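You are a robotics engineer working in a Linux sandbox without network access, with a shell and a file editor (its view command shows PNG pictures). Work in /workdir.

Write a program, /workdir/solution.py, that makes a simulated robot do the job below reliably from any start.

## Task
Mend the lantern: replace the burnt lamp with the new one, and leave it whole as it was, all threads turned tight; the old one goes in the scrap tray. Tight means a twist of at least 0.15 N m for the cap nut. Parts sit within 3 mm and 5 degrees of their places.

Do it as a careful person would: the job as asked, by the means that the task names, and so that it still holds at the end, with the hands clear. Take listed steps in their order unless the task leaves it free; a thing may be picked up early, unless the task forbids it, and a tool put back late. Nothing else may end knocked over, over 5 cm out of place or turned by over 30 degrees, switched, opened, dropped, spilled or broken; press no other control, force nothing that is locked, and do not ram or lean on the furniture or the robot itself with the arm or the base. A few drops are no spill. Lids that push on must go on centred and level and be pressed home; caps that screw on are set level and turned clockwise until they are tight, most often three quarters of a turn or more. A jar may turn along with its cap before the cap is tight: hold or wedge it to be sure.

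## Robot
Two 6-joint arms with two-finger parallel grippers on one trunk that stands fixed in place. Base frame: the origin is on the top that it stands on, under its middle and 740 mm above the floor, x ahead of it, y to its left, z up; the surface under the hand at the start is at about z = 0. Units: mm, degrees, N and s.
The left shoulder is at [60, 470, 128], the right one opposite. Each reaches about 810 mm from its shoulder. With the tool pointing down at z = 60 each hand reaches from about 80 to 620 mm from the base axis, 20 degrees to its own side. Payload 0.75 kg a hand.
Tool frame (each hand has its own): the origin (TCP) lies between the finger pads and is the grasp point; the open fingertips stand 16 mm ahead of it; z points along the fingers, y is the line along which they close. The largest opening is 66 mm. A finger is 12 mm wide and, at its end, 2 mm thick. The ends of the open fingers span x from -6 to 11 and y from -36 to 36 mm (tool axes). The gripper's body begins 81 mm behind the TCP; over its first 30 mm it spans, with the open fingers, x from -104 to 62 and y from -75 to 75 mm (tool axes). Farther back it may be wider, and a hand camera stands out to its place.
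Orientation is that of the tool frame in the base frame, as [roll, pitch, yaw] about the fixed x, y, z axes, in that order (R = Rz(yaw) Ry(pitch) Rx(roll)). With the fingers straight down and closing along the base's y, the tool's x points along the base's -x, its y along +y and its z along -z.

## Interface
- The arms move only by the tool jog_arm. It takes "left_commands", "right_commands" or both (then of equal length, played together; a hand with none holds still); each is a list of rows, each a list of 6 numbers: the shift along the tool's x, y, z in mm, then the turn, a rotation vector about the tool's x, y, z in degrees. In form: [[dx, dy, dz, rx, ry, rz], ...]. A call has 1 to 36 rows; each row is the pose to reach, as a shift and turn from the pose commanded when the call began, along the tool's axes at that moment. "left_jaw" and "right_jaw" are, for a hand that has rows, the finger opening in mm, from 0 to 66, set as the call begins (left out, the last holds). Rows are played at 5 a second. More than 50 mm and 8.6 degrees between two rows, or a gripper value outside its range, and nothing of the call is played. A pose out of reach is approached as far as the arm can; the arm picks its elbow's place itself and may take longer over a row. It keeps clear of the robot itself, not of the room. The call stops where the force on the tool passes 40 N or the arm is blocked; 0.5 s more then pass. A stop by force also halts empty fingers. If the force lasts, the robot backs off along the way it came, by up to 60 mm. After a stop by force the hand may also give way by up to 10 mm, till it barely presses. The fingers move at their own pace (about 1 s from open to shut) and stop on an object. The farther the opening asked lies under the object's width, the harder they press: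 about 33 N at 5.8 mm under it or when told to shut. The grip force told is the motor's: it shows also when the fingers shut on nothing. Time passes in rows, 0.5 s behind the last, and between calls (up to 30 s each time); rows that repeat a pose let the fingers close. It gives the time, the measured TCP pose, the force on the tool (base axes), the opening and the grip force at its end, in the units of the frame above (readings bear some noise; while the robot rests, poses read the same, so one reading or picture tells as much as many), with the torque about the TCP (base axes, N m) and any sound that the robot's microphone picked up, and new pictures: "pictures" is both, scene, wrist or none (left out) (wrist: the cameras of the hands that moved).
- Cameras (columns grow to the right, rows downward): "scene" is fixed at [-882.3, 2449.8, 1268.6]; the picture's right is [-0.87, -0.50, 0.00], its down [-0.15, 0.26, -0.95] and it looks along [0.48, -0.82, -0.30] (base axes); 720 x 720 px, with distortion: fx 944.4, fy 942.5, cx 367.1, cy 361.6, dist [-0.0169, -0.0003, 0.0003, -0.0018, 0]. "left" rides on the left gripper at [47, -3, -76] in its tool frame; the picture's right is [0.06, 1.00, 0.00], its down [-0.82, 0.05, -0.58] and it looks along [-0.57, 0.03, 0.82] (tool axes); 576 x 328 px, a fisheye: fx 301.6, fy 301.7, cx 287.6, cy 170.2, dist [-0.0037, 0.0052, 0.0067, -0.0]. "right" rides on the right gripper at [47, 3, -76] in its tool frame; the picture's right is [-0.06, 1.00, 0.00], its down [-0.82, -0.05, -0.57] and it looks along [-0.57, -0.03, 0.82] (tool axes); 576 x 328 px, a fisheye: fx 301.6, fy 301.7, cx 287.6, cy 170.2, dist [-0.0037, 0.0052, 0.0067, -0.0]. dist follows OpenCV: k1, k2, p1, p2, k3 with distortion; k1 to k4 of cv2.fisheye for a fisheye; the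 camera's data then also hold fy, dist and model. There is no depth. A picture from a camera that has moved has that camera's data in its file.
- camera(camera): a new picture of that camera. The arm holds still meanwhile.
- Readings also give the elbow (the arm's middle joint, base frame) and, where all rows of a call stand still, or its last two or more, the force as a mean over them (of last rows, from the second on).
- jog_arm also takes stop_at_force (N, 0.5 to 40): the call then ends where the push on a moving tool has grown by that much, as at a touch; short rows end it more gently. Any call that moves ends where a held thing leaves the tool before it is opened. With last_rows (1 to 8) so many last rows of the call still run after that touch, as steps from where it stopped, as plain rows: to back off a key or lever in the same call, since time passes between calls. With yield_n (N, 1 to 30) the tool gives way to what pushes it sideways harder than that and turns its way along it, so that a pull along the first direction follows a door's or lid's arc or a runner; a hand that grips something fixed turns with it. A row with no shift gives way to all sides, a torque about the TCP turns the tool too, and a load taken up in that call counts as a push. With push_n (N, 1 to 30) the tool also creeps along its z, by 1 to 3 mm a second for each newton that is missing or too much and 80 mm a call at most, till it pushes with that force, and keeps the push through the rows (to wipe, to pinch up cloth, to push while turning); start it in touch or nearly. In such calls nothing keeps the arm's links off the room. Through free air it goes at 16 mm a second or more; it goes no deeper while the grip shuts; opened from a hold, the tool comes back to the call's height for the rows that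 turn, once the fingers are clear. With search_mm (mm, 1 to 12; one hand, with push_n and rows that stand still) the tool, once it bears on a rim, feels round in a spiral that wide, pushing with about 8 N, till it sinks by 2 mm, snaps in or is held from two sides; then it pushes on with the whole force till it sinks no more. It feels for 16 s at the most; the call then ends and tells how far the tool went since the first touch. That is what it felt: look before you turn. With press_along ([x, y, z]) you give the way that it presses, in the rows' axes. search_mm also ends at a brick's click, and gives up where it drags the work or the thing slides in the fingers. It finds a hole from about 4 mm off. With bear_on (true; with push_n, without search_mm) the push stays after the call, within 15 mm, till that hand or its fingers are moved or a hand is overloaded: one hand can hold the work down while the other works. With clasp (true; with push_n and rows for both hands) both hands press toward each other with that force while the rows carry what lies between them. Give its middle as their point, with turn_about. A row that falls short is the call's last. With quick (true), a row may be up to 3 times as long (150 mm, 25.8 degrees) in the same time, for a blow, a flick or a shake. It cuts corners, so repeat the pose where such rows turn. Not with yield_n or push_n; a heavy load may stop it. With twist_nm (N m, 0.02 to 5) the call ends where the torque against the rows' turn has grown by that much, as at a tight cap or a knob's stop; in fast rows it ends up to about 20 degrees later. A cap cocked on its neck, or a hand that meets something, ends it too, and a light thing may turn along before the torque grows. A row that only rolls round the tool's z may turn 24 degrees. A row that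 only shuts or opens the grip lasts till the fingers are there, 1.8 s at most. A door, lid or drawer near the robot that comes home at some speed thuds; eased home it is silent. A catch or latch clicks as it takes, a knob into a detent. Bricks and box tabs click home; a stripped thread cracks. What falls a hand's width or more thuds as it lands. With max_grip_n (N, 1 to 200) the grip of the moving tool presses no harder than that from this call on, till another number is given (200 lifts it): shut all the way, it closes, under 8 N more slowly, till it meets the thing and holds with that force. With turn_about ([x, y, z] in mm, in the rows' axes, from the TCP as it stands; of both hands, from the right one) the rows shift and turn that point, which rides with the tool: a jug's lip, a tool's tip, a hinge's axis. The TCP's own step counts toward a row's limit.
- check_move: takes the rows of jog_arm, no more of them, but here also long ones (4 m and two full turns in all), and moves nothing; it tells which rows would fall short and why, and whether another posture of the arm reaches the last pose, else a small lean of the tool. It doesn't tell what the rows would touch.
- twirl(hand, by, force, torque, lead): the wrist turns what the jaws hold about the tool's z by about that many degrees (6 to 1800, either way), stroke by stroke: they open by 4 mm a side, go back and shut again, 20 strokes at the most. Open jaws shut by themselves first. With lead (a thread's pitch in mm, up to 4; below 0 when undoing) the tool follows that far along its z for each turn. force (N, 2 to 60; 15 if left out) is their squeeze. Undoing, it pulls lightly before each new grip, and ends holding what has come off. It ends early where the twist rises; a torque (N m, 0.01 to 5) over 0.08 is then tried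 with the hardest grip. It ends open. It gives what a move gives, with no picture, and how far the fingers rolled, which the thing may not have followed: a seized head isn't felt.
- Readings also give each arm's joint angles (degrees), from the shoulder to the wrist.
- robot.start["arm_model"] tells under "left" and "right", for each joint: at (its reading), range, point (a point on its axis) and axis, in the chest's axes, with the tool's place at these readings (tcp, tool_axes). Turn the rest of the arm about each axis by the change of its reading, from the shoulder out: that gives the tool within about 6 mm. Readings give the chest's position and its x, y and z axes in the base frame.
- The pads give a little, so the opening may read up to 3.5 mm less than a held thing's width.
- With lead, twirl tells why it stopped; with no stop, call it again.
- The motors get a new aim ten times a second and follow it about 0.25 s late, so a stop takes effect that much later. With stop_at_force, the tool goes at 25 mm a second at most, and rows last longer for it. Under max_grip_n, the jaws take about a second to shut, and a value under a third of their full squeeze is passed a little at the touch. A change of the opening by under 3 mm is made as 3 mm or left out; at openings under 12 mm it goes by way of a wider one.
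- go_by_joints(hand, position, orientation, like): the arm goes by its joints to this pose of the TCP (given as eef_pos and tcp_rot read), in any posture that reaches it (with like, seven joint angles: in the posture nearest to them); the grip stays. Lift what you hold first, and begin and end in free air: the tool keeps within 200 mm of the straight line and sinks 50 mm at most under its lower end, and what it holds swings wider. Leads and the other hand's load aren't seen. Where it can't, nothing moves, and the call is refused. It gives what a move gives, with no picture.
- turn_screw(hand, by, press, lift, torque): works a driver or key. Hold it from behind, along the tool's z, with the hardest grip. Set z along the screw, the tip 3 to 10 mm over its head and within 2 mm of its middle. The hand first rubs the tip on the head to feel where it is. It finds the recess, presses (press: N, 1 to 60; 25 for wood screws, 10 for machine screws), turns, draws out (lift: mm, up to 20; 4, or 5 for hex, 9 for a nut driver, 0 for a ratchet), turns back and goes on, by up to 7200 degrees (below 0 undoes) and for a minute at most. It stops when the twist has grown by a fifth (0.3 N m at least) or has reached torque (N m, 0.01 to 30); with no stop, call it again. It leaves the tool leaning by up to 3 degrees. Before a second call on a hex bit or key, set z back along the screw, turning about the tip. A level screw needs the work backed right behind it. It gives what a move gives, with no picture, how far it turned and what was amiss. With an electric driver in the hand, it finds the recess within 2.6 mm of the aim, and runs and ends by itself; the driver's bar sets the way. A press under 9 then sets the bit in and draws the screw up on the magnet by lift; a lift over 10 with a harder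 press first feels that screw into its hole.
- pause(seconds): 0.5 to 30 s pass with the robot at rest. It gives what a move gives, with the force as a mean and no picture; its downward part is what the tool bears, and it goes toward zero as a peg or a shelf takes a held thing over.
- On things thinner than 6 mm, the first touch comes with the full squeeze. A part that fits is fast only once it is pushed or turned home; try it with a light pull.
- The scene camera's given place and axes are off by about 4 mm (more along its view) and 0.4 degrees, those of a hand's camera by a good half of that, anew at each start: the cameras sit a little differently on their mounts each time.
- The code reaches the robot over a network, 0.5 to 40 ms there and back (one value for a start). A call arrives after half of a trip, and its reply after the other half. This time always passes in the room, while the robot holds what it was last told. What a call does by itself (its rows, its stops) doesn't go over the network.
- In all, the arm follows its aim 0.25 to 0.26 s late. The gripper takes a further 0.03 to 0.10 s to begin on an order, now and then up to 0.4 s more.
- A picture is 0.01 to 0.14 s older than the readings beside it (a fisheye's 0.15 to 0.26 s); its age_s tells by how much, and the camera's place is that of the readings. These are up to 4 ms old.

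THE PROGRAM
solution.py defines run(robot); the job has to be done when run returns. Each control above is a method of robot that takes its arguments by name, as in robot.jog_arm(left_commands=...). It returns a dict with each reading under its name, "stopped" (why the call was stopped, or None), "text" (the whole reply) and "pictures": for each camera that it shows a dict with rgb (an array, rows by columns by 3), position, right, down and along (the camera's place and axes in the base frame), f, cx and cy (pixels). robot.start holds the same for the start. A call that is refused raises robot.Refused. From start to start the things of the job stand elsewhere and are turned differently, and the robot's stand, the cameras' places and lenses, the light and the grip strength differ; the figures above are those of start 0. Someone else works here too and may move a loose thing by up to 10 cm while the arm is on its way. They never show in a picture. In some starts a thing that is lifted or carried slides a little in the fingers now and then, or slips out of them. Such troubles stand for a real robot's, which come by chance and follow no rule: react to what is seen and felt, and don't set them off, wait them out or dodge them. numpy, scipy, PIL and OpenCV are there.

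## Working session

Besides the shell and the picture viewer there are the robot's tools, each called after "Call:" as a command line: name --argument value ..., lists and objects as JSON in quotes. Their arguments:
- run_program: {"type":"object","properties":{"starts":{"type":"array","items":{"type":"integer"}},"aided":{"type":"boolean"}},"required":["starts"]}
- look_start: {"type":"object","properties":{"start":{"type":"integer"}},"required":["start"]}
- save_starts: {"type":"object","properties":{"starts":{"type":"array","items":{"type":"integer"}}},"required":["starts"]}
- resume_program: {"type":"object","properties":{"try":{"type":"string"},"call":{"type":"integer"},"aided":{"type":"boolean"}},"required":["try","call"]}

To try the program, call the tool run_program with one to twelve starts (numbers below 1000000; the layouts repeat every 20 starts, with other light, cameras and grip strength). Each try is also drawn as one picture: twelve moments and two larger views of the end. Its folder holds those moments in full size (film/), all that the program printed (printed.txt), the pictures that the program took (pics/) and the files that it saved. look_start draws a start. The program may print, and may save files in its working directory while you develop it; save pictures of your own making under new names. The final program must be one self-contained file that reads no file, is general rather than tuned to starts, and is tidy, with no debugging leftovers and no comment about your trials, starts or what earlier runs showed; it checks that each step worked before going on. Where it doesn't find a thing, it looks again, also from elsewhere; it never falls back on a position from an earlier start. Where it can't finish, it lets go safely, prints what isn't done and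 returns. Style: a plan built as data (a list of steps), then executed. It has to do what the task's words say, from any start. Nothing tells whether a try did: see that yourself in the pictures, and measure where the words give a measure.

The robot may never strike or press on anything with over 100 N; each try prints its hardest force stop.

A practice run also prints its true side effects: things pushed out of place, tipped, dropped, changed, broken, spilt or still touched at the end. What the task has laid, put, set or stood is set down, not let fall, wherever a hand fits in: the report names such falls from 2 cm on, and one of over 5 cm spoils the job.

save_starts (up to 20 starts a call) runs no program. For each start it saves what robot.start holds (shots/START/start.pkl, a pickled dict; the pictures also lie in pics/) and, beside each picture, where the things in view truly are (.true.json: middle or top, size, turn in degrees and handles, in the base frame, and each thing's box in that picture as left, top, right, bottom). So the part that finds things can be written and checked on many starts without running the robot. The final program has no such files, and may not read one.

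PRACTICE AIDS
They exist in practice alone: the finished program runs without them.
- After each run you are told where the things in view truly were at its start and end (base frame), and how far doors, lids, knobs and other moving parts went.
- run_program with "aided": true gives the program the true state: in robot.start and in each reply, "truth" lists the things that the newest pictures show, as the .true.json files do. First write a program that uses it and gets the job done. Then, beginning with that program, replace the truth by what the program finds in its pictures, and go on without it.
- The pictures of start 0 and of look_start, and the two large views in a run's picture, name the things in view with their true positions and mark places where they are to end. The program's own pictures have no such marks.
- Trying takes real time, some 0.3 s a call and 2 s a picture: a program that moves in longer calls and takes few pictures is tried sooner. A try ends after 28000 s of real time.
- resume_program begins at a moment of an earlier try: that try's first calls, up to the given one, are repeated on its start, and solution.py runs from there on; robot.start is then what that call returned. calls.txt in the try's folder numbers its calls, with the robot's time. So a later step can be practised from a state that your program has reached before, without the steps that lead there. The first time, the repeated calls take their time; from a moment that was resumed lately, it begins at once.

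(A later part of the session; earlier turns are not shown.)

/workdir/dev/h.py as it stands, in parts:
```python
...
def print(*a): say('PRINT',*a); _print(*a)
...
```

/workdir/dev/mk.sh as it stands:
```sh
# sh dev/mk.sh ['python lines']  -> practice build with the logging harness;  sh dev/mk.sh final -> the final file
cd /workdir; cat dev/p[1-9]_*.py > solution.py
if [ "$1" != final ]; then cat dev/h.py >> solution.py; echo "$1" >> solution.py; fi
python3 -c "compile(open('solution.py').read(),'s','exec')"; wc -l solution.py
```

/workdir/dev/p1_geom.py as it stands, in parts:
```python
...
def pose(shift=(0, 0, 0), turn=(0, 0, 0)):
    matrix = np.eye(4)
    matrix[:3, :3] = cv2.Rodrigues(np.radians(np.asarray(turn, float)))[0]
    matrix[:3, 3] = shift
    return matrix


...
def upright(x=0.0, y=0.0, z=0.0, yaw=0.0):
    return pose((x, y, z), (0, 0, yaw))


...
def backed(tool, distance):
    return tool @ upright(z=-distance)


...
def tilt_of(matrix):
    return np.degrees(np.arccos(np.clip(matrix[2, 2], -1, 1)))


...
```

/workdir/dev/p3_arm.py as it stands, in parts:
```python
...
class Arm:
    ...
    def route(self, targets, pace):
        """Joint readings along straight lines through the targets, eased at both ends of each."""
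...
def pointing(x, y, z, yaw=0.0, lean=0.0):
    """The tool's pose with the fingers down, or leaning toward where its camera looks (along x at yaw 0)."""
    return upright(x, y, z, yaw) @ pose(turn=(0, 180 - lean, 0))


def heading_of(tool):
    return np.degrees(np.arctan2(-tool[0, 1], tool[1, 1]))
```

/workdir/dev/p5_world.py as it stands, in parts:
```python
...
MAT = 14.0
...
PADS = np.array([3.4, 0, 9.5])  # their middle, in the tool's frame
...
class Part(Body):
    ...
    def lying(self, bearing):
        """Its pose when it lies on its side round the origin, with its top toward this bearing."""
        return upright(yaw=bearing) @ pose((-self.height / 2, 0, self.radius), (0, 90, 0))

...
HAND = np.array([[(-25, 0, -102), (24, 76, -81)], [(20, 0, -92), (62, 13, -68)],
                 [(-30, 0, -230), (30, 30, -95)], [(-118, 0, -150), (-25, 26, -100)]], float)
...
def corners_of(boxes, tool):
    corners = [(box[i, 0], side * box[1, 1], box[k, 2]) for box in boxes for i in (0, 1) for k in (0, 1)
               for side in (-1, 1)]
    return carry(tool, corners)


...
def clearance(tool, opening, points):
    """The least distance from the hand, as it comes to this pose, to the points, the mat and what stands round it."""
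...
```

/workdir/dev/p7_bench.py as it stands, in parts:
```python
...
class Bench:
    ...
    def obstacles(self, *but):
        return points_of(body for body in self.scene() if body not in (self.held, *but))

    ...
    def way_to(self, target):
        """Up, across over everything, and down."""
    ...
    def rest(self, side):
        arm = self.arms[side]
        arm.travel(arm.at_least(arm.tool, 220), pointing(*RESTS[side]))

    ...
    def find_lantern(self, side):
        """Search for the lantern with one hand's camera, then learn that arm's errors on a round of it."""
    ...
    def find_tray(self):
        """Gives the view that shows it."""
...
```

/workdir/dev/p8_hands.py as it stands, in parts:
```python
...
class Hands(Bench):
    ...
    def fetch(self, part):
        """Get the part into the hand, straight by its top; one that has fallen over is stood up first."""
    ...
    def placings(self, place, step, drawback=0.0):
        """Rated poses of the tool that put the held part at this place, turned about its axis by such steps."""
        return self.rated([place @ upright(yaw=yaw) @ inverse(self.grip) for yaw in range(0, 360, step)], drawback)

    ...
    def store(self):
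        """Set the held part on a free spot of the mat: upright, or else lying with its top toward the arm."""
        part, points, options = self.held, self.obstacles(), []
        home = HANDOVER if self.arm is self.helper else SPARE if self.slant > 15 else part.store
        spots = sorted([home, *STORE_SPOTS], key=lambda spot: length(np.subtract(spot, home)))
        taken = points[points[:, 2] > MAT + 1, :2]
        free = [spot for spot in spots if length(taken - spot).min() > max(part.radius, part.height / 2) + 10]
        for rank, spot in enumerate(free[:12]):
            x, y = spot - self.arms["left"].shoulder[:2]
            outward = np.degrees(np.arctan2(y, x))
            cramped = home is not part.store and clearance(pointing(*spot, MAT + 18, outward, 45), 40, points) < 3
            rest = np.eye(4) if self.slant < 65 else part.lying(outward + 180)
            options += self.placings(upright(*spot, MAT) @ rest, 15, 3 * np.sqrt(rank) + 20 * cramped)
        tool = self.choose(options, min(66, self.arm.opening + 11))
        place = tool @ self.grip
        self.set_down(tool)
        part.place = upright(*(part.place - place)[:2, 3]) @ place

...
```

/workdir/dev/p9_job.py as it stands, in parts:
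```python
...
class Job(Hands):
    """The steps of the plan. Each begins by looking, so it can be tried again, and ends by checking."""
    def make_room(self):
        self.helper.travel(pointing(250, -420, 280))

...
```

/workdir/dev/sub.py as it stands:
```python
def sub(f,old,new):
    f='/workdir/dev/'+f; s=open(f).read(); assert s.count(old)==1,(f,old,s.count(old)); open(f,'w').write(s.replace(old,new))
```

```bash
cd /workdir && cat dev/p1_geom.py dev/p5_world.py; cat dev/h.py
```

```text
"""Mend the lantern: take it apart, change the lamp and build it up again."""
import cv2
import numpy as np
from scipy.spatial import ConvexHull
from scipy.spatial.transform import Rotation

# ---------------------------------------------------------------- poses (4 x 4; mm, degrees)

UP = np.array([0.0, 0.0, 1.0])


def pose(shift=(0, 0, 0), turn=(0, 0, 0)):
    matrix = np.eye(4)
    matrix[:3, :3] = cv2.Rodrigues(np.radians(np.asarray(turn, float)))[0]
    matrix[:3, 3] = shift
    return matrix


def turn_of(matrix):
    return Rotation.from_matrix(matrix[:3, :3]).as_rotvec(degrees=True)


def inverse(matrix):
    result = np.eye(4)
    result[:3, :3] = matrix[:3, :3].T
    result[:3, 3] = -matrix[:3, :3].T @ matrix[:3, 3]
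    return result


def step_between(first, second):
    """Shift and turn, in the axes of the first pose, that lead to the second."""
    step = inverse(first) @ second
    return np.r_[step[:3, 3], turn_of(step)]


def stepped(matrix, step):
    return matrix @ pose(step[:3], step[3:])


def carry(matrix, points):
    return np.asarray(points, float) @ matrix[:3, :3].T + matrix[:3, 3]


def upright(x=0.0, y=0.0, z=0.0, yaw=0.0):
    return pose((x, y, z), (0, 0, yaw))


def raised(matrix, height):
    return upright(z=height) @ matrix


def backed(tool, distance):
    return tool @ upright(z=-distance)


def yaw_of(matrix):
    return np.degrees(np.arctan2(matrix[1, 0] - matrix[0, 1], matrix[0, 0] + matrix[1, 1]))


def tilt_of(matrix):
    return np.degrees(np.arccos(np.clip(matrix[2, 2], -1, 1)))


def wrapped(angle, period=360.0):
    return (angle + period / 2) % period - period / 2


def length(vectors):
    return np.linalg.norm(vectors, axis=-1)


def unit(vectors):
    return vectors / np.maximum(length(vectors), 1e-12)[..., None]


# ---------------------------------------------------------------- shapes


class Turned:
    """A shape round an upright axis; its profile lists (radius, height)."""

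    def __init__(self, paint, profile, at=(0, 0), soft=()):
        self.paint, self.profile = paint, np.array(profile, float)
        self.centre = np.array([*at, 0.0])
        points, tangents = [np.zeros((0, 3))], [np.zeros((0, 3))]
        for index, (radius, height) in enumerate(self.profile):
            if radius > 0 and index not in soft:
                count = 24 if radius < 5.3 else 48 if radius < 17.3 else 96 if radius < 41 else 192
                angle = np.arange(count) * 2 * np.pi / count
                x, y = radius * np.cos(angle), radius * np.sin(angle)
                points.append(np.c_[x, y, np.full(count, height)] + self.centre)
                tangents.append(np.c_[-y, x, np.zeros(count)] * 2 * np.pi / count)
        self.points, self.tangents = np.vstack(points), np.vstack(tangents)

    def edges(self, eye):
        """Points on the creases and on the outline, each with the step to its neighbour."""
        eye = eye - self.centre
        distance, bearing = max(np.hypot(*eye[:2]), 1e-6), np.arctan2(eye[1], eye[0])
        points, tangents = [self.points], [self.tangents]
        for (r0, z0), (r1, z1) in zip(self.profile, self.profile[1:]):
            if abs(z1 - z0) < max(2.6, 0.7 * abs(r1 - r0)):
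                continue
            cosine = (r0 + (r1 - r0) * (eye[2] - z0) / (z1 - z0)) / distance
            count = 6 if abs(z1 - z0) < 23.3 else 24
            for side in (-1, 1):
                angle = bearing + side * np.arccos(np.clip(cosine, -1, 1))
                out = np.array([np.cos(angle), np.sin(angle), 0])
                step = ((r1 - r0) * out + (z1 - z0) * UP) / count
                start = self.centre + r0 * out + z0 * UP
                points.append(start + np.outer(np.arange(count) + 0.5, step))
                tangents.append(np.tile(step * (abs(cosine) < 1), (count, 1)))
        return np.vstack(points), np.vstack(tangents)

    def hit(self, eye, rays):
        """How far each ray runs till it meets the shape, and the face that it meets."""
        eye = eye - self.centre
        (r0, z0), (r1, z1) = self.profile[:-1].T, self.profile[1:].T
        dr, dz = r1 - r0, z1 - z0
        flat = (rays[:, :2] ** 2).sum(1)[:, None]
        mixed, rise = (rays[:, :2] @ eye[:2])[:, None], rays[:, 2:]
        offset = r0 * dz + dr * (eye[2] - z0)
        a = flat * dz ** 2 - (dr * rise) ** 2
        b = mixed * dz ** 2 - offset * dr * rise
        c = eye[:2] @ eye[:2] * dz ** 2 - offset ** 2
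        nearest = np.full(a.shape, np.inf)
        with np.errstate(invalid="ignore", divide="ignore"):
            root = np.sqrt(np.where(np.abs(dz) < 0.01, 0, b * b - a * c))
            for run in ((-b - root) / a, (-b + root) / a):
                radius = np.sqrt(flat * run ** 2 + 2 * mixed * run + eye[:2] @ eye[:2]) - r0
                height = eye[2] + rise * run - z0
                share = (radius * dr + height * dz) / (dr ** 2 + dz ** 2)
                on_face = np.abs(radius * dz - height * dr) < 0.05 * np.hypot(dr, dz)
                good = on_face & (share >= 0) & (share <= 1) & (run > 0) & (run < nearest)
                nearest[good] = run[good]
        return nearest.min(1), nearest.argmin(1)


class Block:
    """A box with its sides along the axes."""

    def __init__(self, paint, xs, ys, zs, spacing=3.0):
        self.paint = paint
        self.low, self.high = np.sort(np.array([xs, ys, zs], float), 1).T
        points, tangents = [], []
        for axis, size in enumerate(self.high - self.low):
            count = max(1, int(size / spacing + 0.37))
            step = np.eye(3)[axis] * size / count
            for sides in ((0, 0), (0, 1), (1, 0), (1, 1)):
                start = np.where(np.insert(sides, axis, 0), self.high, self.low)
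                points.append(start + np.outer(np.arange(count) + 0.5, step))
                tangents.append(np.tile(step, (count, 1)))
        self.points, self.tangents = np.vstack(points), np.vstack(tangents)

    def edges(self, eye):
        return self.points, self.tangents

    def hit(self, eye, rays):
        with np.errstate(invalid="ignore", divide="ignore"):
            first, second = (self.low - eye) / rays, (self.high - eye) / rays
        enter, leave = np.minimum(first, second), np.maximum(first, second).min(1)
        run = enter.max(1)
        return np.where((run < leave) & (run > 0), run, np.inf), enter.argmax(1)


class Body:
    """A rigid thing: its shapes and the pose where it is believed to be."""

    def __init__(self, name, shapes, place=None):
        self.name, self.shapes, self.place = name, shapes, place
        self.points = np.vstack([np.zeros((0, 3)), *(shape.points for shape in shapes)])
        self.is_round = all(isinstance(shape, Turned) and not shape.centre.any() for shape in shapes)

    def doubt(self, across, height, tilt, yaw):
        """The covariance of its pose, in its own axes, for these spreads in those of the room."""
        spread = np.diag([across, across, height, tilt, tilt, yaw]) @ np.kron(np.eye(2), self.place[:3, :3])
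        spread[:, 5] *= not self.is_round
        return spread.T @ spread + 1e-4 * np.eye(6)

    def edges(self, eye):
        found = [shape.edges(carry(inverse(self.place), eye)) for shape in self.shapes]
        return np.vstack([f[0] for f in found]), np.vstack([f[1] for f in found])


def cast(bodies, eye, rays):
    """For each ray: its run to the first surface, that surface's paint, face and body."""
    nearest = np.full(len(rays), np.inf)
    paint, face, owner = (np.full(len(rays), -1) for _ in range(3))
    for number, body in enumerate(bodies):
        local_eye, local_rays = carry(inverse(body.place), eye), rays @ body.place[:3, :3]
        for index, shape in enumerate(body.shapes):
            run, which = shape.hit(local_eye, local_rays)
            closer = run < nearest
            nearest[closer], paint[closer], owner[closer] = run[closer], shape.paint, number
            face[closer] = (number * 100 + index) * 100 + which[closer]
    return nearest, paint, face, owner



# ---------------------------------------------------------------- the things
# The board's frame has its origin on the work top, under the middle of the lantern's jig; x points away from the robot.

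MAT = 14.0
MAT_SPAN = ((-104.4, 222.7), (-427.7, 427.7))
RODS = ((0, 48), (0, -48))
HOLDER = upright(-55, -125, 19.3)
TRAY_FLOOR, TRAY_RIM = 4.0, 28.0
THREAD = 5.9  # turns, of 1 mm each, by which a nut runs down its rod
PADS = np.array([3.4, 0, 9.5])  # their middle, in the tool's frame

NUT = [Turned(BRASS, [(0, 0), (6.6, 0), (6.6, 9), (11, 9), (11, 22.1), (0, 22.1)])]
HOOD = [Turned(GREEN, [(0, 1.9), (70.6, 1.9), (63.4, 13.9), (29.8, 13.9), (12.9, 27.6), (12.9, 44.9), (0, 50)]),
        *(Turned(ANY, [(3.8, 13.92), (0, 13.92)], rod) for rod in RODS)]
RING = [Turned(GREEN, [(22.9, 11), (56, 11), (64.8, 1.8), (57.5, 13.8), (27.4, 13.8), (27.4, 38.9), (22.9, 38.9),
                       (22.9, 11)], soft=(0, 1, 7)),
        *(Turned(GREEN, [(6.9, 13.8), (6.9, 38.9), (4.25, 38.9)], rod) for rod in RODS),
        *(Turned(ANY, [(4.25, 38.9), (0, 38.9)], rod, soft=(0,)) for rod in RODS)]
TUBE = [Turned(AMBER, [(18.3, 0), (21.9, 0), (21.9, 70.8), (18.3, 70.8), (18.3, 0)], soft=(4,))]
BASE = [Turned(GREEN, [(56, 30), (56, 40), (0, 40)], soft=(0, 1)),
        Block(GREEN, (-58.9, 58.9), (-58.9, 58.9), (MAT, 31.6)),
        *(Turned(STEEL, [(2.9, 40), (2.9, 124.7), (2, 126), (0, 126)], rod) for rod in RODS)]


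def lamp_shapes(sides, top):
    return [Turned(sides, [(6, 9), (11.25, 9), (11.25, 61.8), (10.2, 63), (7, 63)], soft=(0,)),
            Turned(top, [(7, 63), (0, 63)], soft=(0,)), Turned(ANY, [(0, 0), (6, 0), (6, 9)], soft=(2,))]


def both_ways(paint, across, along, heights):
    """Four like walls round a square."""
    walls = [np.array(across) * side for side in (-1, 1)]
    return [Block(paint, *spans, heights) for wall in walls for spans in ((wall, along), (along, wall))]


def edgeless(block):
    block.points = block.tangents = np.zeros((0, 3))
    return block


TRAY = [edgeless(Block(RED, (-53, 53), (-53, 53), (0, TRAY_FLOOR))),
        *both_ways(RED, (50, 55), (-50, 50), (0, TRAY_RIM))]
BOARD = [edgeless(Block(WOOD, (-300, 300), (-700, 700), (-10, 0))), Block(GREY, *MAT_SPAN, (MAT - 0.1, MAT), 10),
         Block(WOOD, (-74.8, -35.2), (-144.8, -105.2), (MAT, 25.6)),
         *(wall for span in ((-68.3, -39), (-11.6, 11.6), (39, 68.3))
           for wall in both_ways(WOOD, (60.8, 68.3), span, (MAT, 22.2)))]


class Part(Body):
    """A part of the lantern.

    seat: its place on the base. hold, width: height of the grip over its foot, and its width there.
    entries: heights over the seat at which it meets another part, and that part. store: where it waits.
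    """

    def __init__(self, name, shapes, seat, hold=0, width=0, entries=(), store=(150, 60)):
        super().__init__(name, shapes, upright(*seat))
        self.seat, self.hold, self.width, self.entries, self.store = self.place, hold, width, entries, store
        self.radius, self.height = shapes[0].profile.max(0)
        self.last_seen = None  # where it was, while its place is not known
        self.is_fast = False

    @property
    def middle(self):
        return carry(self.place, self.height / 2 * UP)

    def lying(self, bearing):
        """Its pose when it lies on its side round the origin, with its top toward this bearing."""
        return upright(yaw=bearing) @ pose((-self.height / 2, 0, self.radius), (0, 90, 0))

    def rests(self):
        """The poses in which it can come to rest round the origin."""
        if not self.is_round:
            return [np.eye(4)]
        if self.shapes is TUBE:
            return [np.eye(4), *map(self.lying, range(45, 225, 15))]
        return [np.eye(4), pose(self.height * UP, (0, 180, 0)), *map(self.lying, range(0, 360, 15))]

    def top_grips(self):
        """Poses of the tool, in its frame, that hold it straight by its top."""
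        yaws = range(0, 360, 45)
        if not self.is_round:  # so that the fingers pass the sleeves, and a hole stays in sight
            yaws = (-120, -90, -60, 60, 90, 120) if self.shapes is RING else (-145, -35, 0, 35, 145, 180)
        return [pointing(0, 0, self.hold, yaw) @ upright(x=0 if self.shapes is NUT else -2) for yaw in yaws]

    def side_grips(self, slant):
        """Those that hold it by its waist, at this angle to its axis."""
        return [pointing(0, 0, 0.72 * self.height, yaw, side * slant) @ pose(-PADS)
                for yaw in range(0, 360, 45) for side in (-1, 1) if self.is_round]


def make_parts():
    parts = [
        Part("base", BASE, (0, 0, 0)),
        Part("lower ring", RING, (0, 0, 45)),
        Part("burnt lamp", lamp_shapes(BROWN, STEEL), (0, 0, 33.6), 65.5, 22.5, [(9, "base")]),
        Part("new lamp", lamp_shapes(WHITE, BRASS), (0, 0, 33.6), 66, 22.5, [(9, "base")]),
        Part("tube", TUBE, (0, 0, 40.5), 67, 43.8, [(43.5, "lower ring"), (15.5, "base")], (0, 265)),
        Part("upper ring", RING, (0, 0, 73), 37, 54.8, [(42, "base"), (27.5, "tube")], (110, 185)),
        Part("hood", HOOD, (0, 0, 101), 42, 25.8, [(14, "base")], (110, 340)),
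        Part("left nut", NUT, (*RODS[0], 115), 24, 21, [(11, "base")], (-55, 140)),
        Part("right nut", NUT, (*RODS[1], 115), 24, 21, [(11, "base")], (-55, 195)),
    ]
    return {part.name: part for part in parts}


# ---------------------------------------------------------------- room for the hand

HAND = np.array([[(-25, 0, -102), (24, 76, -81)], [(20, 0, -92), (62, 13, -68)],
                 [(-30, 0, -230), (30, 30, -95)], [(-118, 0, -150), (-25, 26, -100)]], float)
SLICES = (0, 2, 4, 7, 10, 14, 19, 25, 32, 40, 48)  # of a finger, from its tip up
FINGER = np.array([[(-29, 5, -81), (17, 55, -36)],
                   *([(-1.5 - 0.36 * high, 0, 16 - high), (8.3 + 0.2 * high, 2.2 + 0.42 * high, 16 - low)]
                     for low, high in zip(SLICES, SLICES[1:]))])


def hand_boxes(opening):
    """The half of the hand on the side of the tool's y."""
    return np.vstack([HAND, FINGER + (0, opening / 2, 0)])


def corners_of(boxes, tool):
    corners = [(box[i, 0], side * box[1, 1], box[k, 2]) for box in boxes for i in (0, 1) for k in (0, 1)
               for side in (-1, 1)]
    return carry(tool, corners)


def points_of(bodies):
    return np.vstack([carry(body.place, body.points) for body in bodies])


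def clearance(tool, opening, points):
    """The least distance from the hand, as it comes to this pose, to the points, the mat and what stands round it."""
    x, _, z = corners_of(HAND, tool).T
    least = min((z - MAT).min(), (MAT_SPAN[0][1] + 0.4 * z - x).min(), (x - MAT_SPAN[0][0] + 140).min())
    boxes = hand_boxes(opening)[:, :, None]
    for way in [*(raised(tool, up) for up in range(0, 141, 20)), *(tool @ upright(z=-back) for back in (20, 42))]:
        local = carry(inverse(way), points)
        local[:, 1] = np.abs(local[:, 1])
        local = local[(local[:, 1] < 120) & (local[:, 2] < 30)]
        least = length(local - np.clip(local, boxes[:, 0], boxes[:, 1])).min(initial=least)
    return least


# ======== practice harness (never part of the final file): logs only
import pickle, traceback, time, glob, copy
np.set_printoptions(precision=2, suppress=True, linewidth=250)
LOG=[]; SHOTS=[]; STATES=[]; _f=open('dbg.txt','w'); _t0=time.time(); RESUME=None; UPTO=99; FILM=False; _print=print
def say(*a): _print('#%d'%len(LOG),*a,file=_f,flush=True)
def print(*a): say('PRINT',*a); _print(*a)
def p6(T): return np.r_[T[:3,3],np.degrees(np.arcsin(np.clip(T[:2,2],-1,1)))*np.sign(T[2,2]),heading_of(T)].round(1)
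class Spy:
    def __init__(s,r): s._r=r; s.start=r.start; s.Refused=r.Refused; s.truth=r.start.get('truth'); s.pic=None
    def __getattr__(s,n):
        def f(**kw):
            try: res=getattr(s._r,n)(**kw)
            except s.Refused as e: say('   >> REFUSED',e); raise
            LOG.append((n,kw,{k:v for k,v in res.items() if k not in('pictures','truth')}))
            if res.get('pictures'):
                s.truth=res.get('truth'); s.pic=(len(LOG),kw.get('camera'),{k:v for k,v in list(res['pictures'].values())[0].items() if k!='rgb'})
                cv2.imwrite('p%04d.png'%len(LOG),list(res['pictures'].values())[0]['rgb'][...,::-1]); LOG[-1][2]['truth']=s.truth
            extra=[l for l in res['text'].split('\n') if not l.startswith(('every row','left_','right_','chest','time_s','left joints allow','right joints allow','taken','head pan'))]
            if extra: say('   >>',n,' | '.join(extra)[:300])
            return res
        return f
ORIGIN=[None]
def true_of(robot,body):
    if not robot.truth: return ''
    for t in robot.truth:
        if t['name']=='lantern repair board': ORIGIN[0]=np.array([t['centre'][0]-60,t['centre'][1],0])
    key={'base':'base','lower ring':'ring','upper ring':'ring','left nut':'nut','right nut':'nut','tray':'tray','board':'zz'}.get(body.name,body.name)
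    c=[t for t in robot.truth if key in t['name'] and 'centre' in t]
    if not c or ORIGIN[0] is None or body.place is None: return ''
    mid=carry(body.place,(0,0,{'base':70,'ring':19.5,'nut':11.2,'tray':14,'hood':25,'tube':35.5}.get(key,31.5)))
    t=min(c,key=lambda t:length(np.array(t['centre'])-ORIGIN[0]-mid)); return 'TRUE-me %s tilt %s'%((np.array(t['centre'])-ORIGIN[0]-mid).round(1),t['tilt'])
def state(arm,tag=''):
    r=arm.reply; s=arm.side; say(tag,s[0],'t',r['time_s'],p6(arm.tool),'F',r[s+'_contact_force'],'Tz',r[s+'_torque'][2],'w',r[s+'_grip_width'],r[s+'_finger_force'],'q6 %.0f'%arm.joints[5])
_match=Job.match
def match(self,arm,view,doubts,*a,**k):
    cam=arm.camera_belief()[0]; sc,lesson=_match(self,arm,view,doubts,*a,**k); R=arm.robot
    say('look',len(SHOTS),arm.side[0],step_between(cam,view.place).round(1),' '.join('%s %.2f'%(b.name,s) for b,s in sc.items() if b not in doubts and s>0))
    for b in doubts:
        if sc[b]>.05 or len(doubts)==1: say('     ',b.name,'%.2f'%sc[b],p6(b.place),true_of(R,b))
    SHOTS.append(dict(call=R.pic[0],side=arm.side,pic=R.pic[2],place=view.place,model=cam,mount=arm.mount,opening=arm.opening,truth=R.truth,held=self.held and self.held.name,doubts={b.name:d for b,d in doubts.items()},
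        scores={b.name:s for b,s in sc.items()},bodies={b.name:b.place.copy() for b in [self.tray,*self.parts.values()] if b.place is not None}))
    return sc,lesson
Job.match=match
def traced(cls,name,after):
    f=getattr(cls,name,None)
    if f is None: return
    def g(self,*a,**k):
        n=len(LOG); r=f(self,*a,**k); after(self,len(LOG)-n,*a); return r
    setattr(cls,name,g)
traced(Arm,'settle',lambda s,n,T,*a: n and say('settle',n,step_between(s.tool,T).round(1)))
for _n in ('dip_through','grip','roll_to','ease_to','travel'): traced(Arm,_n,lambda s,n,*a,_n=_n: state(s,_n))
traced(Job,'see_held',lambda s,n,*a: s.held and say('   grip',p6(s.grip@upright(z=s.held.hold))))
_rd=Job.run_down
def run_down(s,*a):
    t=_rd(s,*a); say('TWIST %.2f'%t); return t
Job.run_down=run_down
_fs=filled_share
def filled_share(*a):
    r=_fs(*a); say('FILLED %.3f'%r); return r
_pg=part_guesses
def part_guesses(*a):
    r=_pg(*a); say('GUESSES',*[p6(g[0]) for g in r]); return r
traced(Job,'examine',lambda s,n,part,g: say('EXAMINED',part.name,None if part.place is None else p6(part.place),true_of(s.arm.robot,part)))
traced(Job,'go_round',lambda s,n,arm: say('errors',arm.errors))
def snapshot(job):
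    R=job.arm.robot; job.arm.robot=job.helper.robot=None
    d=dict(arms=[{k:(list(x) if isinstance(x,list) else x) for k,x in vars(a).items() if k!='reply'} for a in (job.arm,job.helper)],parts={b.name:b.place for b in [job.tray,*job.parts.values()]},more={b.name:(b.last_seen,b.is_fast) for b in job.parts.values()},call=len(LOG),
        rest={k:v for k,v in vars(job).items() if k not in('arms','arm','helper','board','tray','parts','base','held','grip')})
    job.arm.robot=job.helper.robot=R; return copy.deepcopy(d)
def resumed(robot,run,number):
    d=glob.glob(f'/workdir/runs/{run}*')[0]; s=[s for s in pickle.load(open(d+'/states.pkl','rb')) if s['step']==number][0]; LOG.extend(pickle.load(open(d+'/log.pkl','rb'))[:s['call']])
    robot.start=pickle.load(open('/workdir/shots/0/start.pkl','rb')); job=Job(robot)
    for a,v in zip((job.arm,job.helper),s['arms']): vars(a).update(v); a.robot=robot; a.reply=[r for n,k,r in LOG if 'left_eef_pos' in r][-1]
    for b in [job.tray,*job.parts.values()]: b.place=s['parts'][b.name]
    for n,v in s.get('more',{'burnt lamp':(None,number<=9),'new lamp':(None,number>10)}).items(): job.parts[n].last_seen,job.parts[n].is_fast=v
    vars(job).update(s['rest']); return job
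JOB=[None]; DROPS=0; TODO=set(); RNG=[None]
def before_step(job,number):
    if JOB[0] is None:
        RNG[0]=np.random.default_rng(int(job.arm.robot.start['pictures']['left']['rgb'].sum())); TODO.update(RNG[0].choice(STEPS,DROPS,replace=False).tolist())
    JOB[:]=[job,number]
STEPS=range(4,16)
_tv=Arm.travel
def travel(s,*T,**k):
    job=JOB[0]
    if job and s is job.arm and job.held and JOB[1] in TODO and len(T)==3:
        TODO.remove(JOB[1]); c=s.led(s.route(T,35.)); n=int(len(c)*RNG[0].uniform(0,1)**1.5*.8)+1
        s.play(c[:n]); say('DROP',job.held.name,p6(s.tool)); s.play(c[n:n+3],jaw=min(66,s.opening+12)); s.grip(0); raise Trouble('TEST drop')
    return _tv(s,*T,**k)
Arm.travel=travel
def run(robot):
    robot=Spy(robot)
    try:
        job=resumed(robot,*RESUME) if RESUME else Job(robot)
        for number,step in enumerate(PLAN[:UPTO]):
            if RESUME and number<RESUME[1]: continue
            say('=== STEP',number,step[0],'real %.0f cpu %.0f'%(time.time()-_t0,time.process_time())); STATES.append({**snapshot(job),'step':number}); before_step(job,number)
            if not carry_out(job,robot,*step): print('Not done from',number); break
        else: print('done')
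        say('=== END real %.0f cpu %.0f'%(time.time()-_t0,time.process_time()))
    except Exception: say(traceback.format_exc()); _print(traceback.format_exc()[-500:])
    finally:
        for n,x in (('log',LOG),('shots',SHOTS),('states',STATES)): pickle.dump(x,open(n+'.pkl','wb'))
```

```bash
cd /workdir && time python3 dev/dry.py dev/dry_fall.py 1
```

```text
new lamp [ 43. -91.] 145 the hand has no room there ['-135/0/177', '-90/0/202'] right [ 59.  37.  48.   0.  96. 149.] [  69. -109.   25.]
new lamp [-53. 314.] 246 the hand has no room there ['-90/0/115', '66/45/3'] left [ -7.  -1. 145.  40.  70.  33.] [-41. 342.  44.]
tube [148. -57.] 289 the hand has no room there ['-90/0/132', '-71/20/43'] left [ 49.  44.  49.   8.  69. -24.] [136. -23.  89.]
left nut [171. 347.] 170 the hand has no room there ['-90/0/95', '-40/35/19'] left [ 40.  15. 113.   0.  18.  -0.] [158.  83.  46.]
new lamp [ -14. -166.] 232 the hand has no room there ['-90/0/129', '-128/20/5'] left [ 65.  59.  29.  18.  83. -63.] [   6. -141.   44.]
new lamp [ 162. -133.] 297 the hand has no room there ['-90/0/158', '-63/45/25'] left [ 52.  46.  64.  17.  27. -23.] [ 147. -105.   44.]
left nut [128. 216.] 155 the hand has no room there ['-90/0/95', '-40/35/19'] left [ 40.  15. 113.   0.  18.  -0.] [158.  83.  46.]
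left nut [ 13. 208.] 137 the hand has no room there ['-90/0/95', '-40/35/19'] left [ 40.  15. 113.   0.  18.  -0.] [158.  83.  46.]
new lamp [215. -15.] 306 the hand has no room there ['-90/0/84', '-54/45/8'] left [ 41.  36.  84.  29.  20. -38.] [196.  10.  44.]
left nut [-86. -67.] 69 the hand has no room there ['-90/0/51', '-90/0/51'] right [ 73.  28.  62.   0.  90. 163.] [-89. -77.  25.]
new lamp [ 89. -16.] 95 the hand has no room there ['-90/0/156', '-0/0/166'] right [59. 40. 42.  0. 99. 59.] [ 92. -48.  25.]
left nut [  21. -158.] 29 the hand has no room there ['-90/0/95', '-40/35/19'] left [ 40.  15. 113.   0.  18.  -0.] [158.  83.  46.]
left nut [-13. 155.] 201 the hand has no room there ['-90/0/95', '-40/35/19'] left [ 40.  15. 113.   0.  18.  -0.] [158.  83.  46.]
32 of 45
real	1m52.270s
user	1m45.527s
sys	0m1.881s
```

```bash
cd /workdir && cat > dev/dry_dbg.py <<'E'
if tray[1]==-260:
    job=Job(R); job.make_room(); job.find_lantern('left'); job.find_tray(); job.rest('left')
    p=job.parts['left nut']; job.parts['right nut'].place=upright(-55,195,MAT); job.parts['burnt lamp'].place=None
    p.place=upright(171,347,MAT)@p.lying(170)
    try: job.fetch(p)
    except Trouble as e: print(e,out)
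    a=job.arm; print(job.slant,a.joints,a.shoulder)
    T=job.placings(upright(150,90,MAT),15); T.sort(key=lambda o:o[0])
    for d,t in T[:4]:
        w=job.way_to(t); print(d,heading_of(t),180-tilt_of(t),clearance(t,33,job.obstacles()),[x[:3,3].round() for x in w])
        try: print(np.array(a.route([*w,backed(t,42)],150)).round())
        except Trouble as e: print(e)
E
python3 dev/dry.py dev/dry_dbg.py | head -70
```

```text
the hand has no room there ['-90/0/74', '-10/10/15', '-40/10/22', '-90/0/95', '-40/35/19']
54.99999999573107 [ 40.1  15.3 112.8   0.1  17.5  -0.2] [-230.1  410.1  127.9]
4.735512417442424 149.99999999999753 54.99999999573107 -20.726438411960594 [array([144.,  95., 185.]), array([144.,  95., 188.]), array([142.,  95., 203.]), array([142.,  95.,  33.])]
[[  40.    9.  108.    0.   29.   -0.]
 [  40.    5.  100.    0.   41.   -0.]
 [  40.    6.   97.    0.   46.   -0.]
 [  40.    9.   92.    0.   53.   -0.]
 [  40.   12.   86.    0.   62.   -0.]
 [  40.   16.   78.    0.   72.   -0.]
 [  40.   20.   71.    0.   81.   -0.]
 [  40.   24.   65.    0.   88.   -0.]
 [  40.   27.   60.    0.   94.   -0.]
 [  40.   26.   61.   -0.   92.   -3.]
 [  40.   26.   62.   -0.   91.   -6.]
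 [  40.   25.   64.   -0.   90.   -9.]
 [  40.   24.   65.   -1.   88.  -11.]
 [  40.   23.   66.   -1.   87.  -14.]
 [  41.   22.   67.   -1.   85.  -18.]
 [  41.   21.   69.   -1.   84.  -21.]
 [  41.   21.   70.   -1.   82.  -24.]
 [  41.   20.   71.   -2.   80.  -28.]
 [  41.   19.   73.   -2.   79.  -31.]
 [  41.   18.   74.   -2.   77.  -35.]
 [  41.   17.   76.   -3.   75.  -39.]
 [  41.   16.   78.   -3.   73.  -43.]
 [  41.   15.   79.   -3.   71.  -48.]
 [  42.   14.   81.   -4.   69.  -52.]
 [  42.   13.   83.   -4.   66.  -57.]
 [  42.   12.   84.   -5.   64.  -61.]
 [  42.   11.   86.   -5.   62.  -66.]
 [  42.   10.   88.   -6.   60.  -71.]
 [  42.    9.   89.   -6.   57.  -75.]
 [  43.    8.   91.   -7.   55.  -80.]
 [  43.    7.   93.   -8.   53.  -85.]
 [  43.    6.   94.   -9.   50.  -89.]
 [  43.    6.   96.   -9.   48.  -93.]
 [  43.    5.   97.  -10.   46.  -98.]
 [  43.    4.   99.  -11.   43. -102.]
 [  44.    3.  100.  -12.   41. -105.]
 [  44.    3.  102.  -14.   39. -109.]
 [  44.    2.  103.  -15.   37. -112.]
 [  44.    2.  104.  -16.   35. -115.]
 [  44.    1.  105.  -18.   33. -118.]
 [  44.    1.  106.  -19.   32. -121.]
 [  44.    0.  107.  -21.   30. -123.]
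 [  45.   -0.  108.  -23.   28. -125.]
 [  45.   -0.  109.  -25.   27. -126.]
 [  45.   -1.  110.  -27.   26. -128.]
 [  45.   -1.  111.  -29.   24. -129.]
 [  45.   -1.  112.  -31.   23. -130.]
 [  45.   -1.  112.  -34.   22. -130.]
 [  45.   -2.  113.  -36.   21. -130.]
 [  45.   -2.  114.  -39.   20. -130.]
 [  45.   -2.  115.  -43.   19. -130.]
 [  45.    7.  123. -101.   13.  -70.]
 [  45.   19.  126. -145.   22.  -24.]
 [  47.   11.  133. -139.   22.  -29.]]
4.856981180956616 134.99999999999756 54.99999999573107 -20.726438411960594 [array([144.,  95., 185.]), array([144.,  95., 188.]), array([143.,  97., 203.]), array([143.,  97.,  33.])]
[[ 40.   9. 108.   0.  29.  -0.]
 [ 40.   5. 100.   0.  41.  -0.]
 [ 40.   6.  97.   0.  46.  -0.]
 [ 40.   9.  92.   0.  53.  -0.]
 [ 40.  12.  86.   0.  62.  -0.]
 [ 40.  16.  78.   0.  72.  -0.]
 [ 40.  20.  71.   0.  81.  -0.]
 [ 40.  24.  65.   0.  88.  -0.]
 [ 40.  27.  60.   0.  94.  -0.]
 [ 40.  26.  61.   0.  92.   3.]
 [ 40.  26.  62.   0.  91.   6.]
 [ 40.  25.  64.   0.  90.   8.]Exception ignored on flushing sys.stdout:
BrokenPipeError: [Errno 32] Broken pipe
```

```bash
cd /workdir && cat > dev/dry_dbg.py <<'E'
if tray[1]==-260:
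    job=Job(R); job.make_room(); job.find_lantern('left'); job.find_tray(); job.rest('left'); Q0=job.arm.joints
    order=['new lamp','tube','upper ring','hood','left nut','right nut']
    for name,xy,b in (('new lamp',(162,-133),297),('new lamp',(-53,314),246),('tube',(148,-57),289),('new lamp',(-14,-166),232)):
        p=job.parts[name]; job.held=None; job.misses=[]; job.parts['burnt lamp'].place=None; job.arm.joints=job.arm.command=Q0
        for n in order: q=job.parts[n]; q.place=q.seat if order.index(n)<order.index(name) else upright(*q.store,MAT)
        p.place=upright(*xy,MAT)@p.lying(b); out.clear()
        try: job.fetch(p)
        except Trouble as e: print(e,out)
        a=job.arm; print(job.slant,a.joints)
        T=job.placings(upright(150,60,MAT)@p.lying(137),15); T.sort(key=lambda o:o[0])
        for d,t in T[:2]:
            w=job.way_to(t); print(d,heading_of(t),180-tilt_of(t),clearance(t,33,job.obstacles()),[x[:3,3].round() for x in w])
            for k in range(len(w)+1):
              try: P=np.array(a.route([*w,backed(t,42)][:k+1],150)); print(P[-1].round(),P[:,4].min().round())
              except Trouble as e: print(e)
E
python3 dev/dry.py dev/dry_dbg.py
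```

```text
the hand has no room there ['-90/0/158', '-63/45/25']
135.0000000005969 [ 52.   45.9  64.2  17.2  27.2 -23.3]
11.504366388392004 137.0 45.00000000059697 -4.918502580766813 [array([ 166., -142.,  164.]), array([ 80., -21., 173.]), array([ 76., 129., 164.]), array([143.,  67.,  34.])]
[ 52.  41.  53.  11.  44. -16.] 44.0
[54. 39. 42.  0. 99. -9.] 44.0
a way is out of the arm's reach
a way is out of the arm's reach
a way is out of the arm's reach
11.678167041806235 137.0 46.92048285865823 18.604005755150837 [array([ 166., -142.,  164.]), array([ 80., -21., 173.]), array([ 78., 130., 165.]), array([141.,  65.,  34.])]
[ 52.  41.  53.  11.  44. -16.] 44.0
[54. 39. 42.  0. 99. -9.] 44.0
a way is out of the arm's reach
a way is out of the arm's reach
a way is out of the arm's reach
the hand has no room there ['-90/0/115', '-114/45/1']
134.99999999601317 [  -6.    -2.4  144.6   40.6   70.3 -145.4]
11.50436638782864 137.00000000000028 44.99999999601309 -4.918502566022312 [array([-57., 305., 164.]), array([-57., 305., 173.]), array([ 76., 129., 164.]), array([143.,  67.,  34.])]
[  -6.  -19.  134.   38.   91. -128.] 91.0
[ 31. -29. 129.   0.  81. -83.] 81.0
a way is out of the arm's reach
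a way is out of the arm's reach
a way is out of the arm's reach
11.678167041173378 137.00000000000028 46.92048285267023 18.604005762608637 [array([-57., 305., 164.]), array([-57., 305., 173.]), array([ 78., 130., 165.]), array([141.,  65.,  34.])]
[  -6.  -19.  134.   38.   91. -128.] 91.0
[ 31. -29. 129.   0.  81. -83.] 81.0
a way is out of the arm's reach
a way is out of the arm's reach
a way is out of the arm's reach
the hand has no room there ['-90/0/132', '-71/20/43']
110.00000000019091 [ 49.1  44.2  49.4   7.9  68.7 -23.6]
7.853517551889687 137.00000000000003 20.000000000190937 40.707631738427956 [array([142., -59., 176.]), array([113.,  94., 176.]), array([139.,  71.,  46.])]
[ 49.  40.  42.   7.  80. -22.] 80.0
a way is out of the arm's reach
a way is out of the arm's reach
a way is out of the arm's reach
8.430527035890904 137.00000000000003 24.814216904698128 19.542689178029335 [array([142., -59., 176.]), array([114.,  94., 176.]), array([137.,  69.,  46.])]
[ 49.  40.  42.   7.  80. -22.] 80.0
a way is out of the arm's reach
a way is out of the arm's reach
a way is out of the arm's reach
the hand has no room there ['-90/0/129', '-128/20/5']
110.00000000000541 [ 64.9  59.7  28.4  17.9  83.6 -63.8]
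7.853517669124616 137.00000000000003 20.000000000005485 33.96238726169188 [array([ -43., -132.,  165.]), array([-53., -92., 170.]), array([117.,  91., 165.]), array([140.,  69.,  35.])]
[ 65.  41.  42.  18.  88. -62.] 84.0
[ 70.  39.  42.   0.  99. -58.] 84.0
a way is out of the arm's reach
a way is out of the arm's reach
a way is out of the arm's reach
8.430529513131344 137.00000000000003 24.814216904590438 15.587192923327432 [array([ -43., -132.,  165.]), array([-53., -92., 170.]), array([117.,  91., 165.]), array([138.,  68.,  35.])]
[ 65.  41.  42.  18.  88. -62.] 84.0
[ 70.  39.  42.   0.  99. -58.] 84.0
a way is out of the arm's reach
a way is out of the arm's reach
a way is out of the arm's reach
```

```bash
cd /workdir && cat > /tmp/e.py <<'E'
exec(open('/workdir/dev/sub.py').read())
sub('p8_hands.py','''            rest = np.eye(4) if self.slant < 65 else part.lying(outward + 180)
            options += self.placings(upright(*spot, MAT) @ rest, 15, 3 * np.sqrt(rank) + 20 * cramped)
''','''            for askew in (0,) if self.slant < 65 else (-30, 30, -90, 90):
                place = upright(*spot, MAT) @ (part.lying(outward + 180 + askew) if askew else np.eye(4))
                options += self.placings(place, 15, 3 * np.sqrt(rank) + 20 * cramped + abs(askew) / 10)
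''')
sub('p5_world.py','''        """Those that hold it by its waist, at this angle to its axis."""
        return [pointing(0, 0, 0.72 * self.height, yaw, side * slant) @ pose(-PADS)
                for yaw in range(0, 360, 45) for side in (-1, 1) if self.is_round]
''','''        """Those that hold it by its waist, at this angle to its axis; a steep one must be able to stand it up."""
        grips = [pointing(0, 0, 0.72 * self.height, yaw, side * slant) @ pose(-PADS)
                 for yaw in range(0, 360, 45) for side in (-1, 1) if self.is_round]
        return [grip for grip in grips if slant > 65 or corners_of(HAND, grip)[:, 2].min() > 1]
''')
E
python3 /tmp/e.py; (python3 dev/dry.py dev/dry_fall.py 1 > /tmp/f1.txt &  python3 dev/dry.py dev/dry_fall.py 2 > /tmp/f2.txt; wait); cat /tmp/f1.txt /tmp/f2.txt
```

```text
new lamp [ 43. -91.] 145 the hand has no room there ['-135/0/177', '-90/0/202'] right [ 59.  37.  48.   0.  96. 149.] [  69. -109.   25.]
new lamp [-53. 314.] 246 the new lamp does not stand up ['-73/10/32', '-73/10/32'] left [ 40.  26.  87.   6.  60. -36.] [149.  40.  25.]
new lamp [ -14. -166.] 232 the new lamp does not stand up ['-73/10/32', '-73/10/32'] left [ 40.  26.  87.   6.  60. -36.] [149.  40.  25.]
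new lamp [ 162. -133.] 297 the new lamp does not stand up ['-73/10/32', '-73/10/32'] left [ 40.  26.  87.   6.  60. -36.] [149.  40.  25.]
new lamp [15. 95.] 132 the new lamp does not stand up ['-73/10/32', '-73/10/32'] left [ 40.  26.  87.   6.  60. -36.] [149.  40.  25.]
new lamp [165.  60.] 351 the new lamp does not stand up ['-73/10/32', '-73/10/32'] left [ 40.  26.  87.   6.  60. -36.] [149.  40.  25.]
new lamp [ 20. 127.] 6 the new lamp does not stand up ['-73/10/32', '-73/10/32'] left [ 40.  26.  87.   6.  60. -36.] [149.  40.  25.]
new lamp [215. -15.] 306 the new lamp does not stand up ['-73/10/32', '-73/10/32'] left [ 40.  26.  87.   6.  60. -36.] [149.  40.  25.]
left nut [-86. -67.] 69 the hand has no room there ['-90/0/51', '-90/0/51'] right [ 73.  28.  62.   0.  90. 163.] [-89. -77.  25.]
new lamp [69. 96.] 345 the new lamp does not stand up ['-73/10/32', '-73/10/32'] left [ 40.  26.  87.   6.  60. -36.] [149.  40.  25.]
new lamp [ 89. -16.] 95 the hand has no room there ['-90/0/156', '-0/0/166'] right [59. 40. 42.  0. 99. 59.] [ 92. -48.  25.]
left nut [  21. -158.] 29 the hand has no room there ['-99/0/14', '-90/0/64'] left [ 68.  40.  42.   0.  99. -22.] [  -2. -186.   25.]
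new lamp [179.  17.] 8 the new lamp does not stand up ['-73/10/32', '-73/10/32'] left [ 40.  26.  87.   6.  60. -36.] [149.  40.  25.]
new lamp [175.  77.] 30 the new lamp does not stand up ['-73/10/32', '-73/10/32'] left [ 40.  26.  87.   6.  60. -36.] [149.  40.  25.]
31 of 45
left nut [ 119. -107.] 38 the hand has no room there ['-99/0/14', '-90/0/64'] left [ 68.  40.  42.   0.  99. -22.] [  -2. -186.   25.]
new lamp [-36. 352.] 245 the new lamp does not stand up ['-73/10/32', '-73/10/32'] left [ 40.  26.  87.   6.  60. -36.] [149.  40.  25.]
new lamp [ 21. 404.] 213 the new lamp does not stand up ['-73/10/32', '-73/10/32'] left [ 40.  26.  87.   6.  60. -36.] [149.  40.  25.]
new lamp [ -7. 377.] 282 the new lamp does not stand up ['-73/10/32', '-73/10/32'] left [ 40.  26.  87.   6.  60. -36.] [149.  40.  25.]
new lamp [203. 249.] 266 the hand has no room there ['-90/0/43'] left [ 19.  20.  75.   0.  85. -71.] [205. 281.  25.]
tube [206. -12.] 93 the hand has no room there ['-90/0/84', '-0/0/104'] right [51. 40. 42.  0. 99. 51.] [209. -47.  36.]
new lamp [125. -30.] 27 the new lamp does not stand up ['-73/10/32', '-73/10/32'] left [ 40.  26.  87.   6.  60. -36.] [149.  40.  25.]
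new lamp [-23. 106.] 128 the new lamp does not stand up ['-73/10/32', '-73/10/32'] left [ 40.  26.  87.   6.  60. -36.] [149.  40.  25.]
new lamp [212. 398.] 356 the hand has no room there ['-90/0/34'] left [  0.  17.  80.   0.  84. -90.] [180. 401.  25.]
left nut [  13. -118.] 54 the hand has no room there ['-90/0/58', '-90/0/86'] right [ 60.  26.  65.   0.  89. 150.] [   6. -127.   25.]
new lamp [-43. 266.] 65 the hand has no room there ['-90/0/126'] left [ 35. -23. 126.   0.  78. -55.] [-56. 237.  25.]
new lamp [164.  36.] 305 the new lamp does not stand up ['-73/10/32', '-73/10/32'] left [ 40.  26.  87.   6.  60. -36.] [149.  40.  25.]
new lamp [108. -38.] 289 the new lamp does not stand up ['-73/10/32', '-73/10/32'] left [ 40.  26.  87.   6.  60. -36.] [149.  40.  25.]
32 of 45
```

```bash
cd /workdir && cat > /tmp/e.py <<'E'
exec(open('/workdir/dev/sub.py').read())
sub('p8_hands.py','''            cramped = home is not part.store and clearance(pointing(*spot, MAT + 18, outward, 45), 40, points) < 3
''','')
sub('p8_hands.py','''                options += self.placings(place, 15, 3 * np.sqrt(rank) + 20 * cramped + abs(askew) / 10)
''','''                next_grip = pointing(*spot, MAT + 18, outward + askew, 45)
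                cramped = home is not part.store and clearance(next_grip, 40, points) < 5
                options += self.placings(place, 15, 2 * np.sqrt(rank) + 20 * cramped + abs(askew) / 8)
''')
sub('p8_hands.py','enumerate(free[:12])','enumerate(free[:6] + free[6:40:4])')
E
python3 /tmp/e.py; grep -n "def store" -A 22 dev/p8_hands.py; (python3 dev/dry.py dev/dry_fall.py 1 > /tmp/f1.txt &  python3 dev/dry.py dev/dry_fall.py 2 > /tmp/f2.txt; wait); cat /tmp/f1.txt /tmp/f2.txt
```

```text
128:    def store(self):
129-        """Set the held part on a free spot of the mat: upright, or else lying with its top toward the arm."""
130-        part, points, options = self.held, self.obstacles(), []
131-        home = HANDOVER if self.arm is self.helper else SPARE if self.slant > 15 else part.store
132-        spots = sorted([home, *STORE_SPOTS], key=lambda spot: length(np.subtract(spot, home)))
133-        taken = points[points[:, 2] > MAT + 1, :2]
134-        free = [spot for spot in spots if length(taken - spot).min() > max(part.radius, part.height / 2) + 10]
135-        for rank, spot in enumerate(free[:6] + free[6:40:4]):
136-            x, y = spot - self.arms["left"].shoulder[:2]
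137-            outward = np.degrees(np.arctan2(y, x))
138-            for askew in (0,) if self.slant < 65 else (-30, 30, -90, 90):
139-                place = upright(*spot, MAT) @ (part.lying(outward + 180 + askew) if askew else np.eye(4))
140-                next_grip = pointing(*spot, MAT + 18, outward + askew, 45)
141-                cramped = home is not part.store and clearance(next_grip, 40, points) < 5
142-                options += self.placings(place, 15, 2 * np.sqrt(rank) + 20 * cramped + abs(askew) / 8)
143-        tool = self.choose(options, min(66, self.arm.opening + 11))
144-        place = tool @ self.grip
145-        self.set_down(tool)
146-        part.place = upright(*(part.place - place)[:2, 3]) @ place
147-
148-    def over_tray(self):
149-        """The pose of the tool that lays the held lamp on the floor of the tray."""
150-        lamp, options = self.held, []
new lamp [ 43. -91.] 145 the hand has no room there ['-135/0/177', '-90/0/202'] right [ 59.  37.  48.   0.  96. 149.] [  69. -109.   25.]
new lamp [-53. 314.] 246 the new lamp does not stand up ['-154/45/2', '-154/45/1'] left [ 78.  62.  31. -44.  97. -78.] [  -8. -124.   25.]
left nut [-86. -67.] 69 the hand has no room there ['-90/0/51', '-90/0/51'] right [ 73.  28.  62.   0.  90. 163.] [-89. -77.  25.]
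new lamp [ 89. -16.] 95 the hand has no room there ['-90/0/156', '-0/0/166'] right [59. 40. 42.  0. 99. 59.] [ 92. -48.  25.]
41 of 45
new lamp [203. 249.] 266 the hand has no room there ['-90/0/43'] left [ 19.  20.  75.   0.  85. -71.] [205. 281.  25.]
tube [206. -12.] 93 the hand has no room there ['-90/0/84', '-0/0/104'] right [51. 40. 42.  0. 99. 51.] [209. -47.  36.]
new lamp [212. 398.] 356 the hand has no room there ['-90/0/34'] left [  0.  17.  80.   0.  84. -90.] [180. 401.  25.]
left nut [  13. -118.] 54 the hand has no room there ['-90/0/58', '-90/0/86'] right [ 60.  26.  65.   0.  89. 150.] [   6. -127.   25.]
new lamp [-43. 266.] 65 the hand has no room there ['-90/0/126'] left [ 35. -23. 126.   0.  78. -55.] [-56. 237.  25.]
40 of 45
```

```bash
cd /workdir && python3 dev/dry.py; sh dev/mk.sh 'DROPS=3'
```

```text
The lantern is mended.
0 [452, 801.2000000000054, 81] 8 -90/0/9 -84/0/17 -90/0/113 -90/0/11 -91/0/30 -90/0/113 -35/0/24 -95/0/90 -90/0/135 -90/0/8 -90/0/87 -90/0/135 -90/0/8 -90/0/67 -90/0/168 45/0/4 -90/50/12 -90/50/12 -90/0/113 -90/0/51 -90/0/4 -90/0/168 -90/0/68 -90/0/8 -90/0/135 -90/0/87 -90/0/8 -90/0/135 -95/0/90 -35/0/25 -90/0/113 -90/0/23 -90/0/9 -90/0/113 -90/0/30 -90/0/10
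The lantern is mended.
3 [450, 799.8000000000052, 81] 8 -90/0/9 -88/0/21 -90/0/113 -90/0/11 -93/0/30 -90/0/113 -35/0/24 -95/0/90 -90/0/135 -90/0/8 -90/0/87 -90/0/135 -90/0/8 -90/0/67 -90/0/168 45/0/4 -60/50/17 -60/50/17 -90/0/108 -90/0/51 -90/0/4 -90/0/168 -90/0/68 -90/0/8 -90/0/135 -90/0/87 -90/0/8 -90/0/135 -95/0/90 -35/0/25 -90/0/113 -90/0/23 -90/0/9 -90/0/113 -90/0/30 -90/0/10
The lantern is mended.
3 [450, 800.8000000000052, 81] 10 -90/0/9 -88/0/21 -90/0/113 -90/0/11 -93/0/30 -90/0/113 -35/0/24 -95/0/90 -90/0/135 -90/0/8 -90/0/87 -90/0/135 -90/0/8 -90/0/67 -90/0/168 45/0/4 -75/60/8 -75/60/8 -90/0/108 -90/0/51 -90/0/4 -90/0/168 -90/0/68 -90/0/8 -90/0/135 -90/0/87 -90/0/8 -90/0/135 -95/0/90 -35/0/25 -90/0/113 -90/0/23 -90/0/9 -90/0/113 -90/0/30 -90/0/10
The lantern is mended.
1 [452, 801.0000000000055, 81] 7 -90/0/9 -84/0/17 -90/0/113 -90/0/11 -91/0/30 -90/0/113 -35/0/24 -95/0/90 -90/0/135 -90/0/8 -90/0/87 -90/0/135 -90/0/8 -90/0/67 -90/0/168 45/0/4 -60/40/19 -60/40/19 -90/0/113 -90/0/51 -90/0/4 -90/0/168 -90/0/68 -90/0/8 -90/0/135 -90/0/87 -90/0/8 -90/0/135 -95/0/90 -35/0/25 -90/0/113 -90/0/23 -90/0/9 -90/0/113 -90/0/30 -90/0/10
1877 solution.py
```

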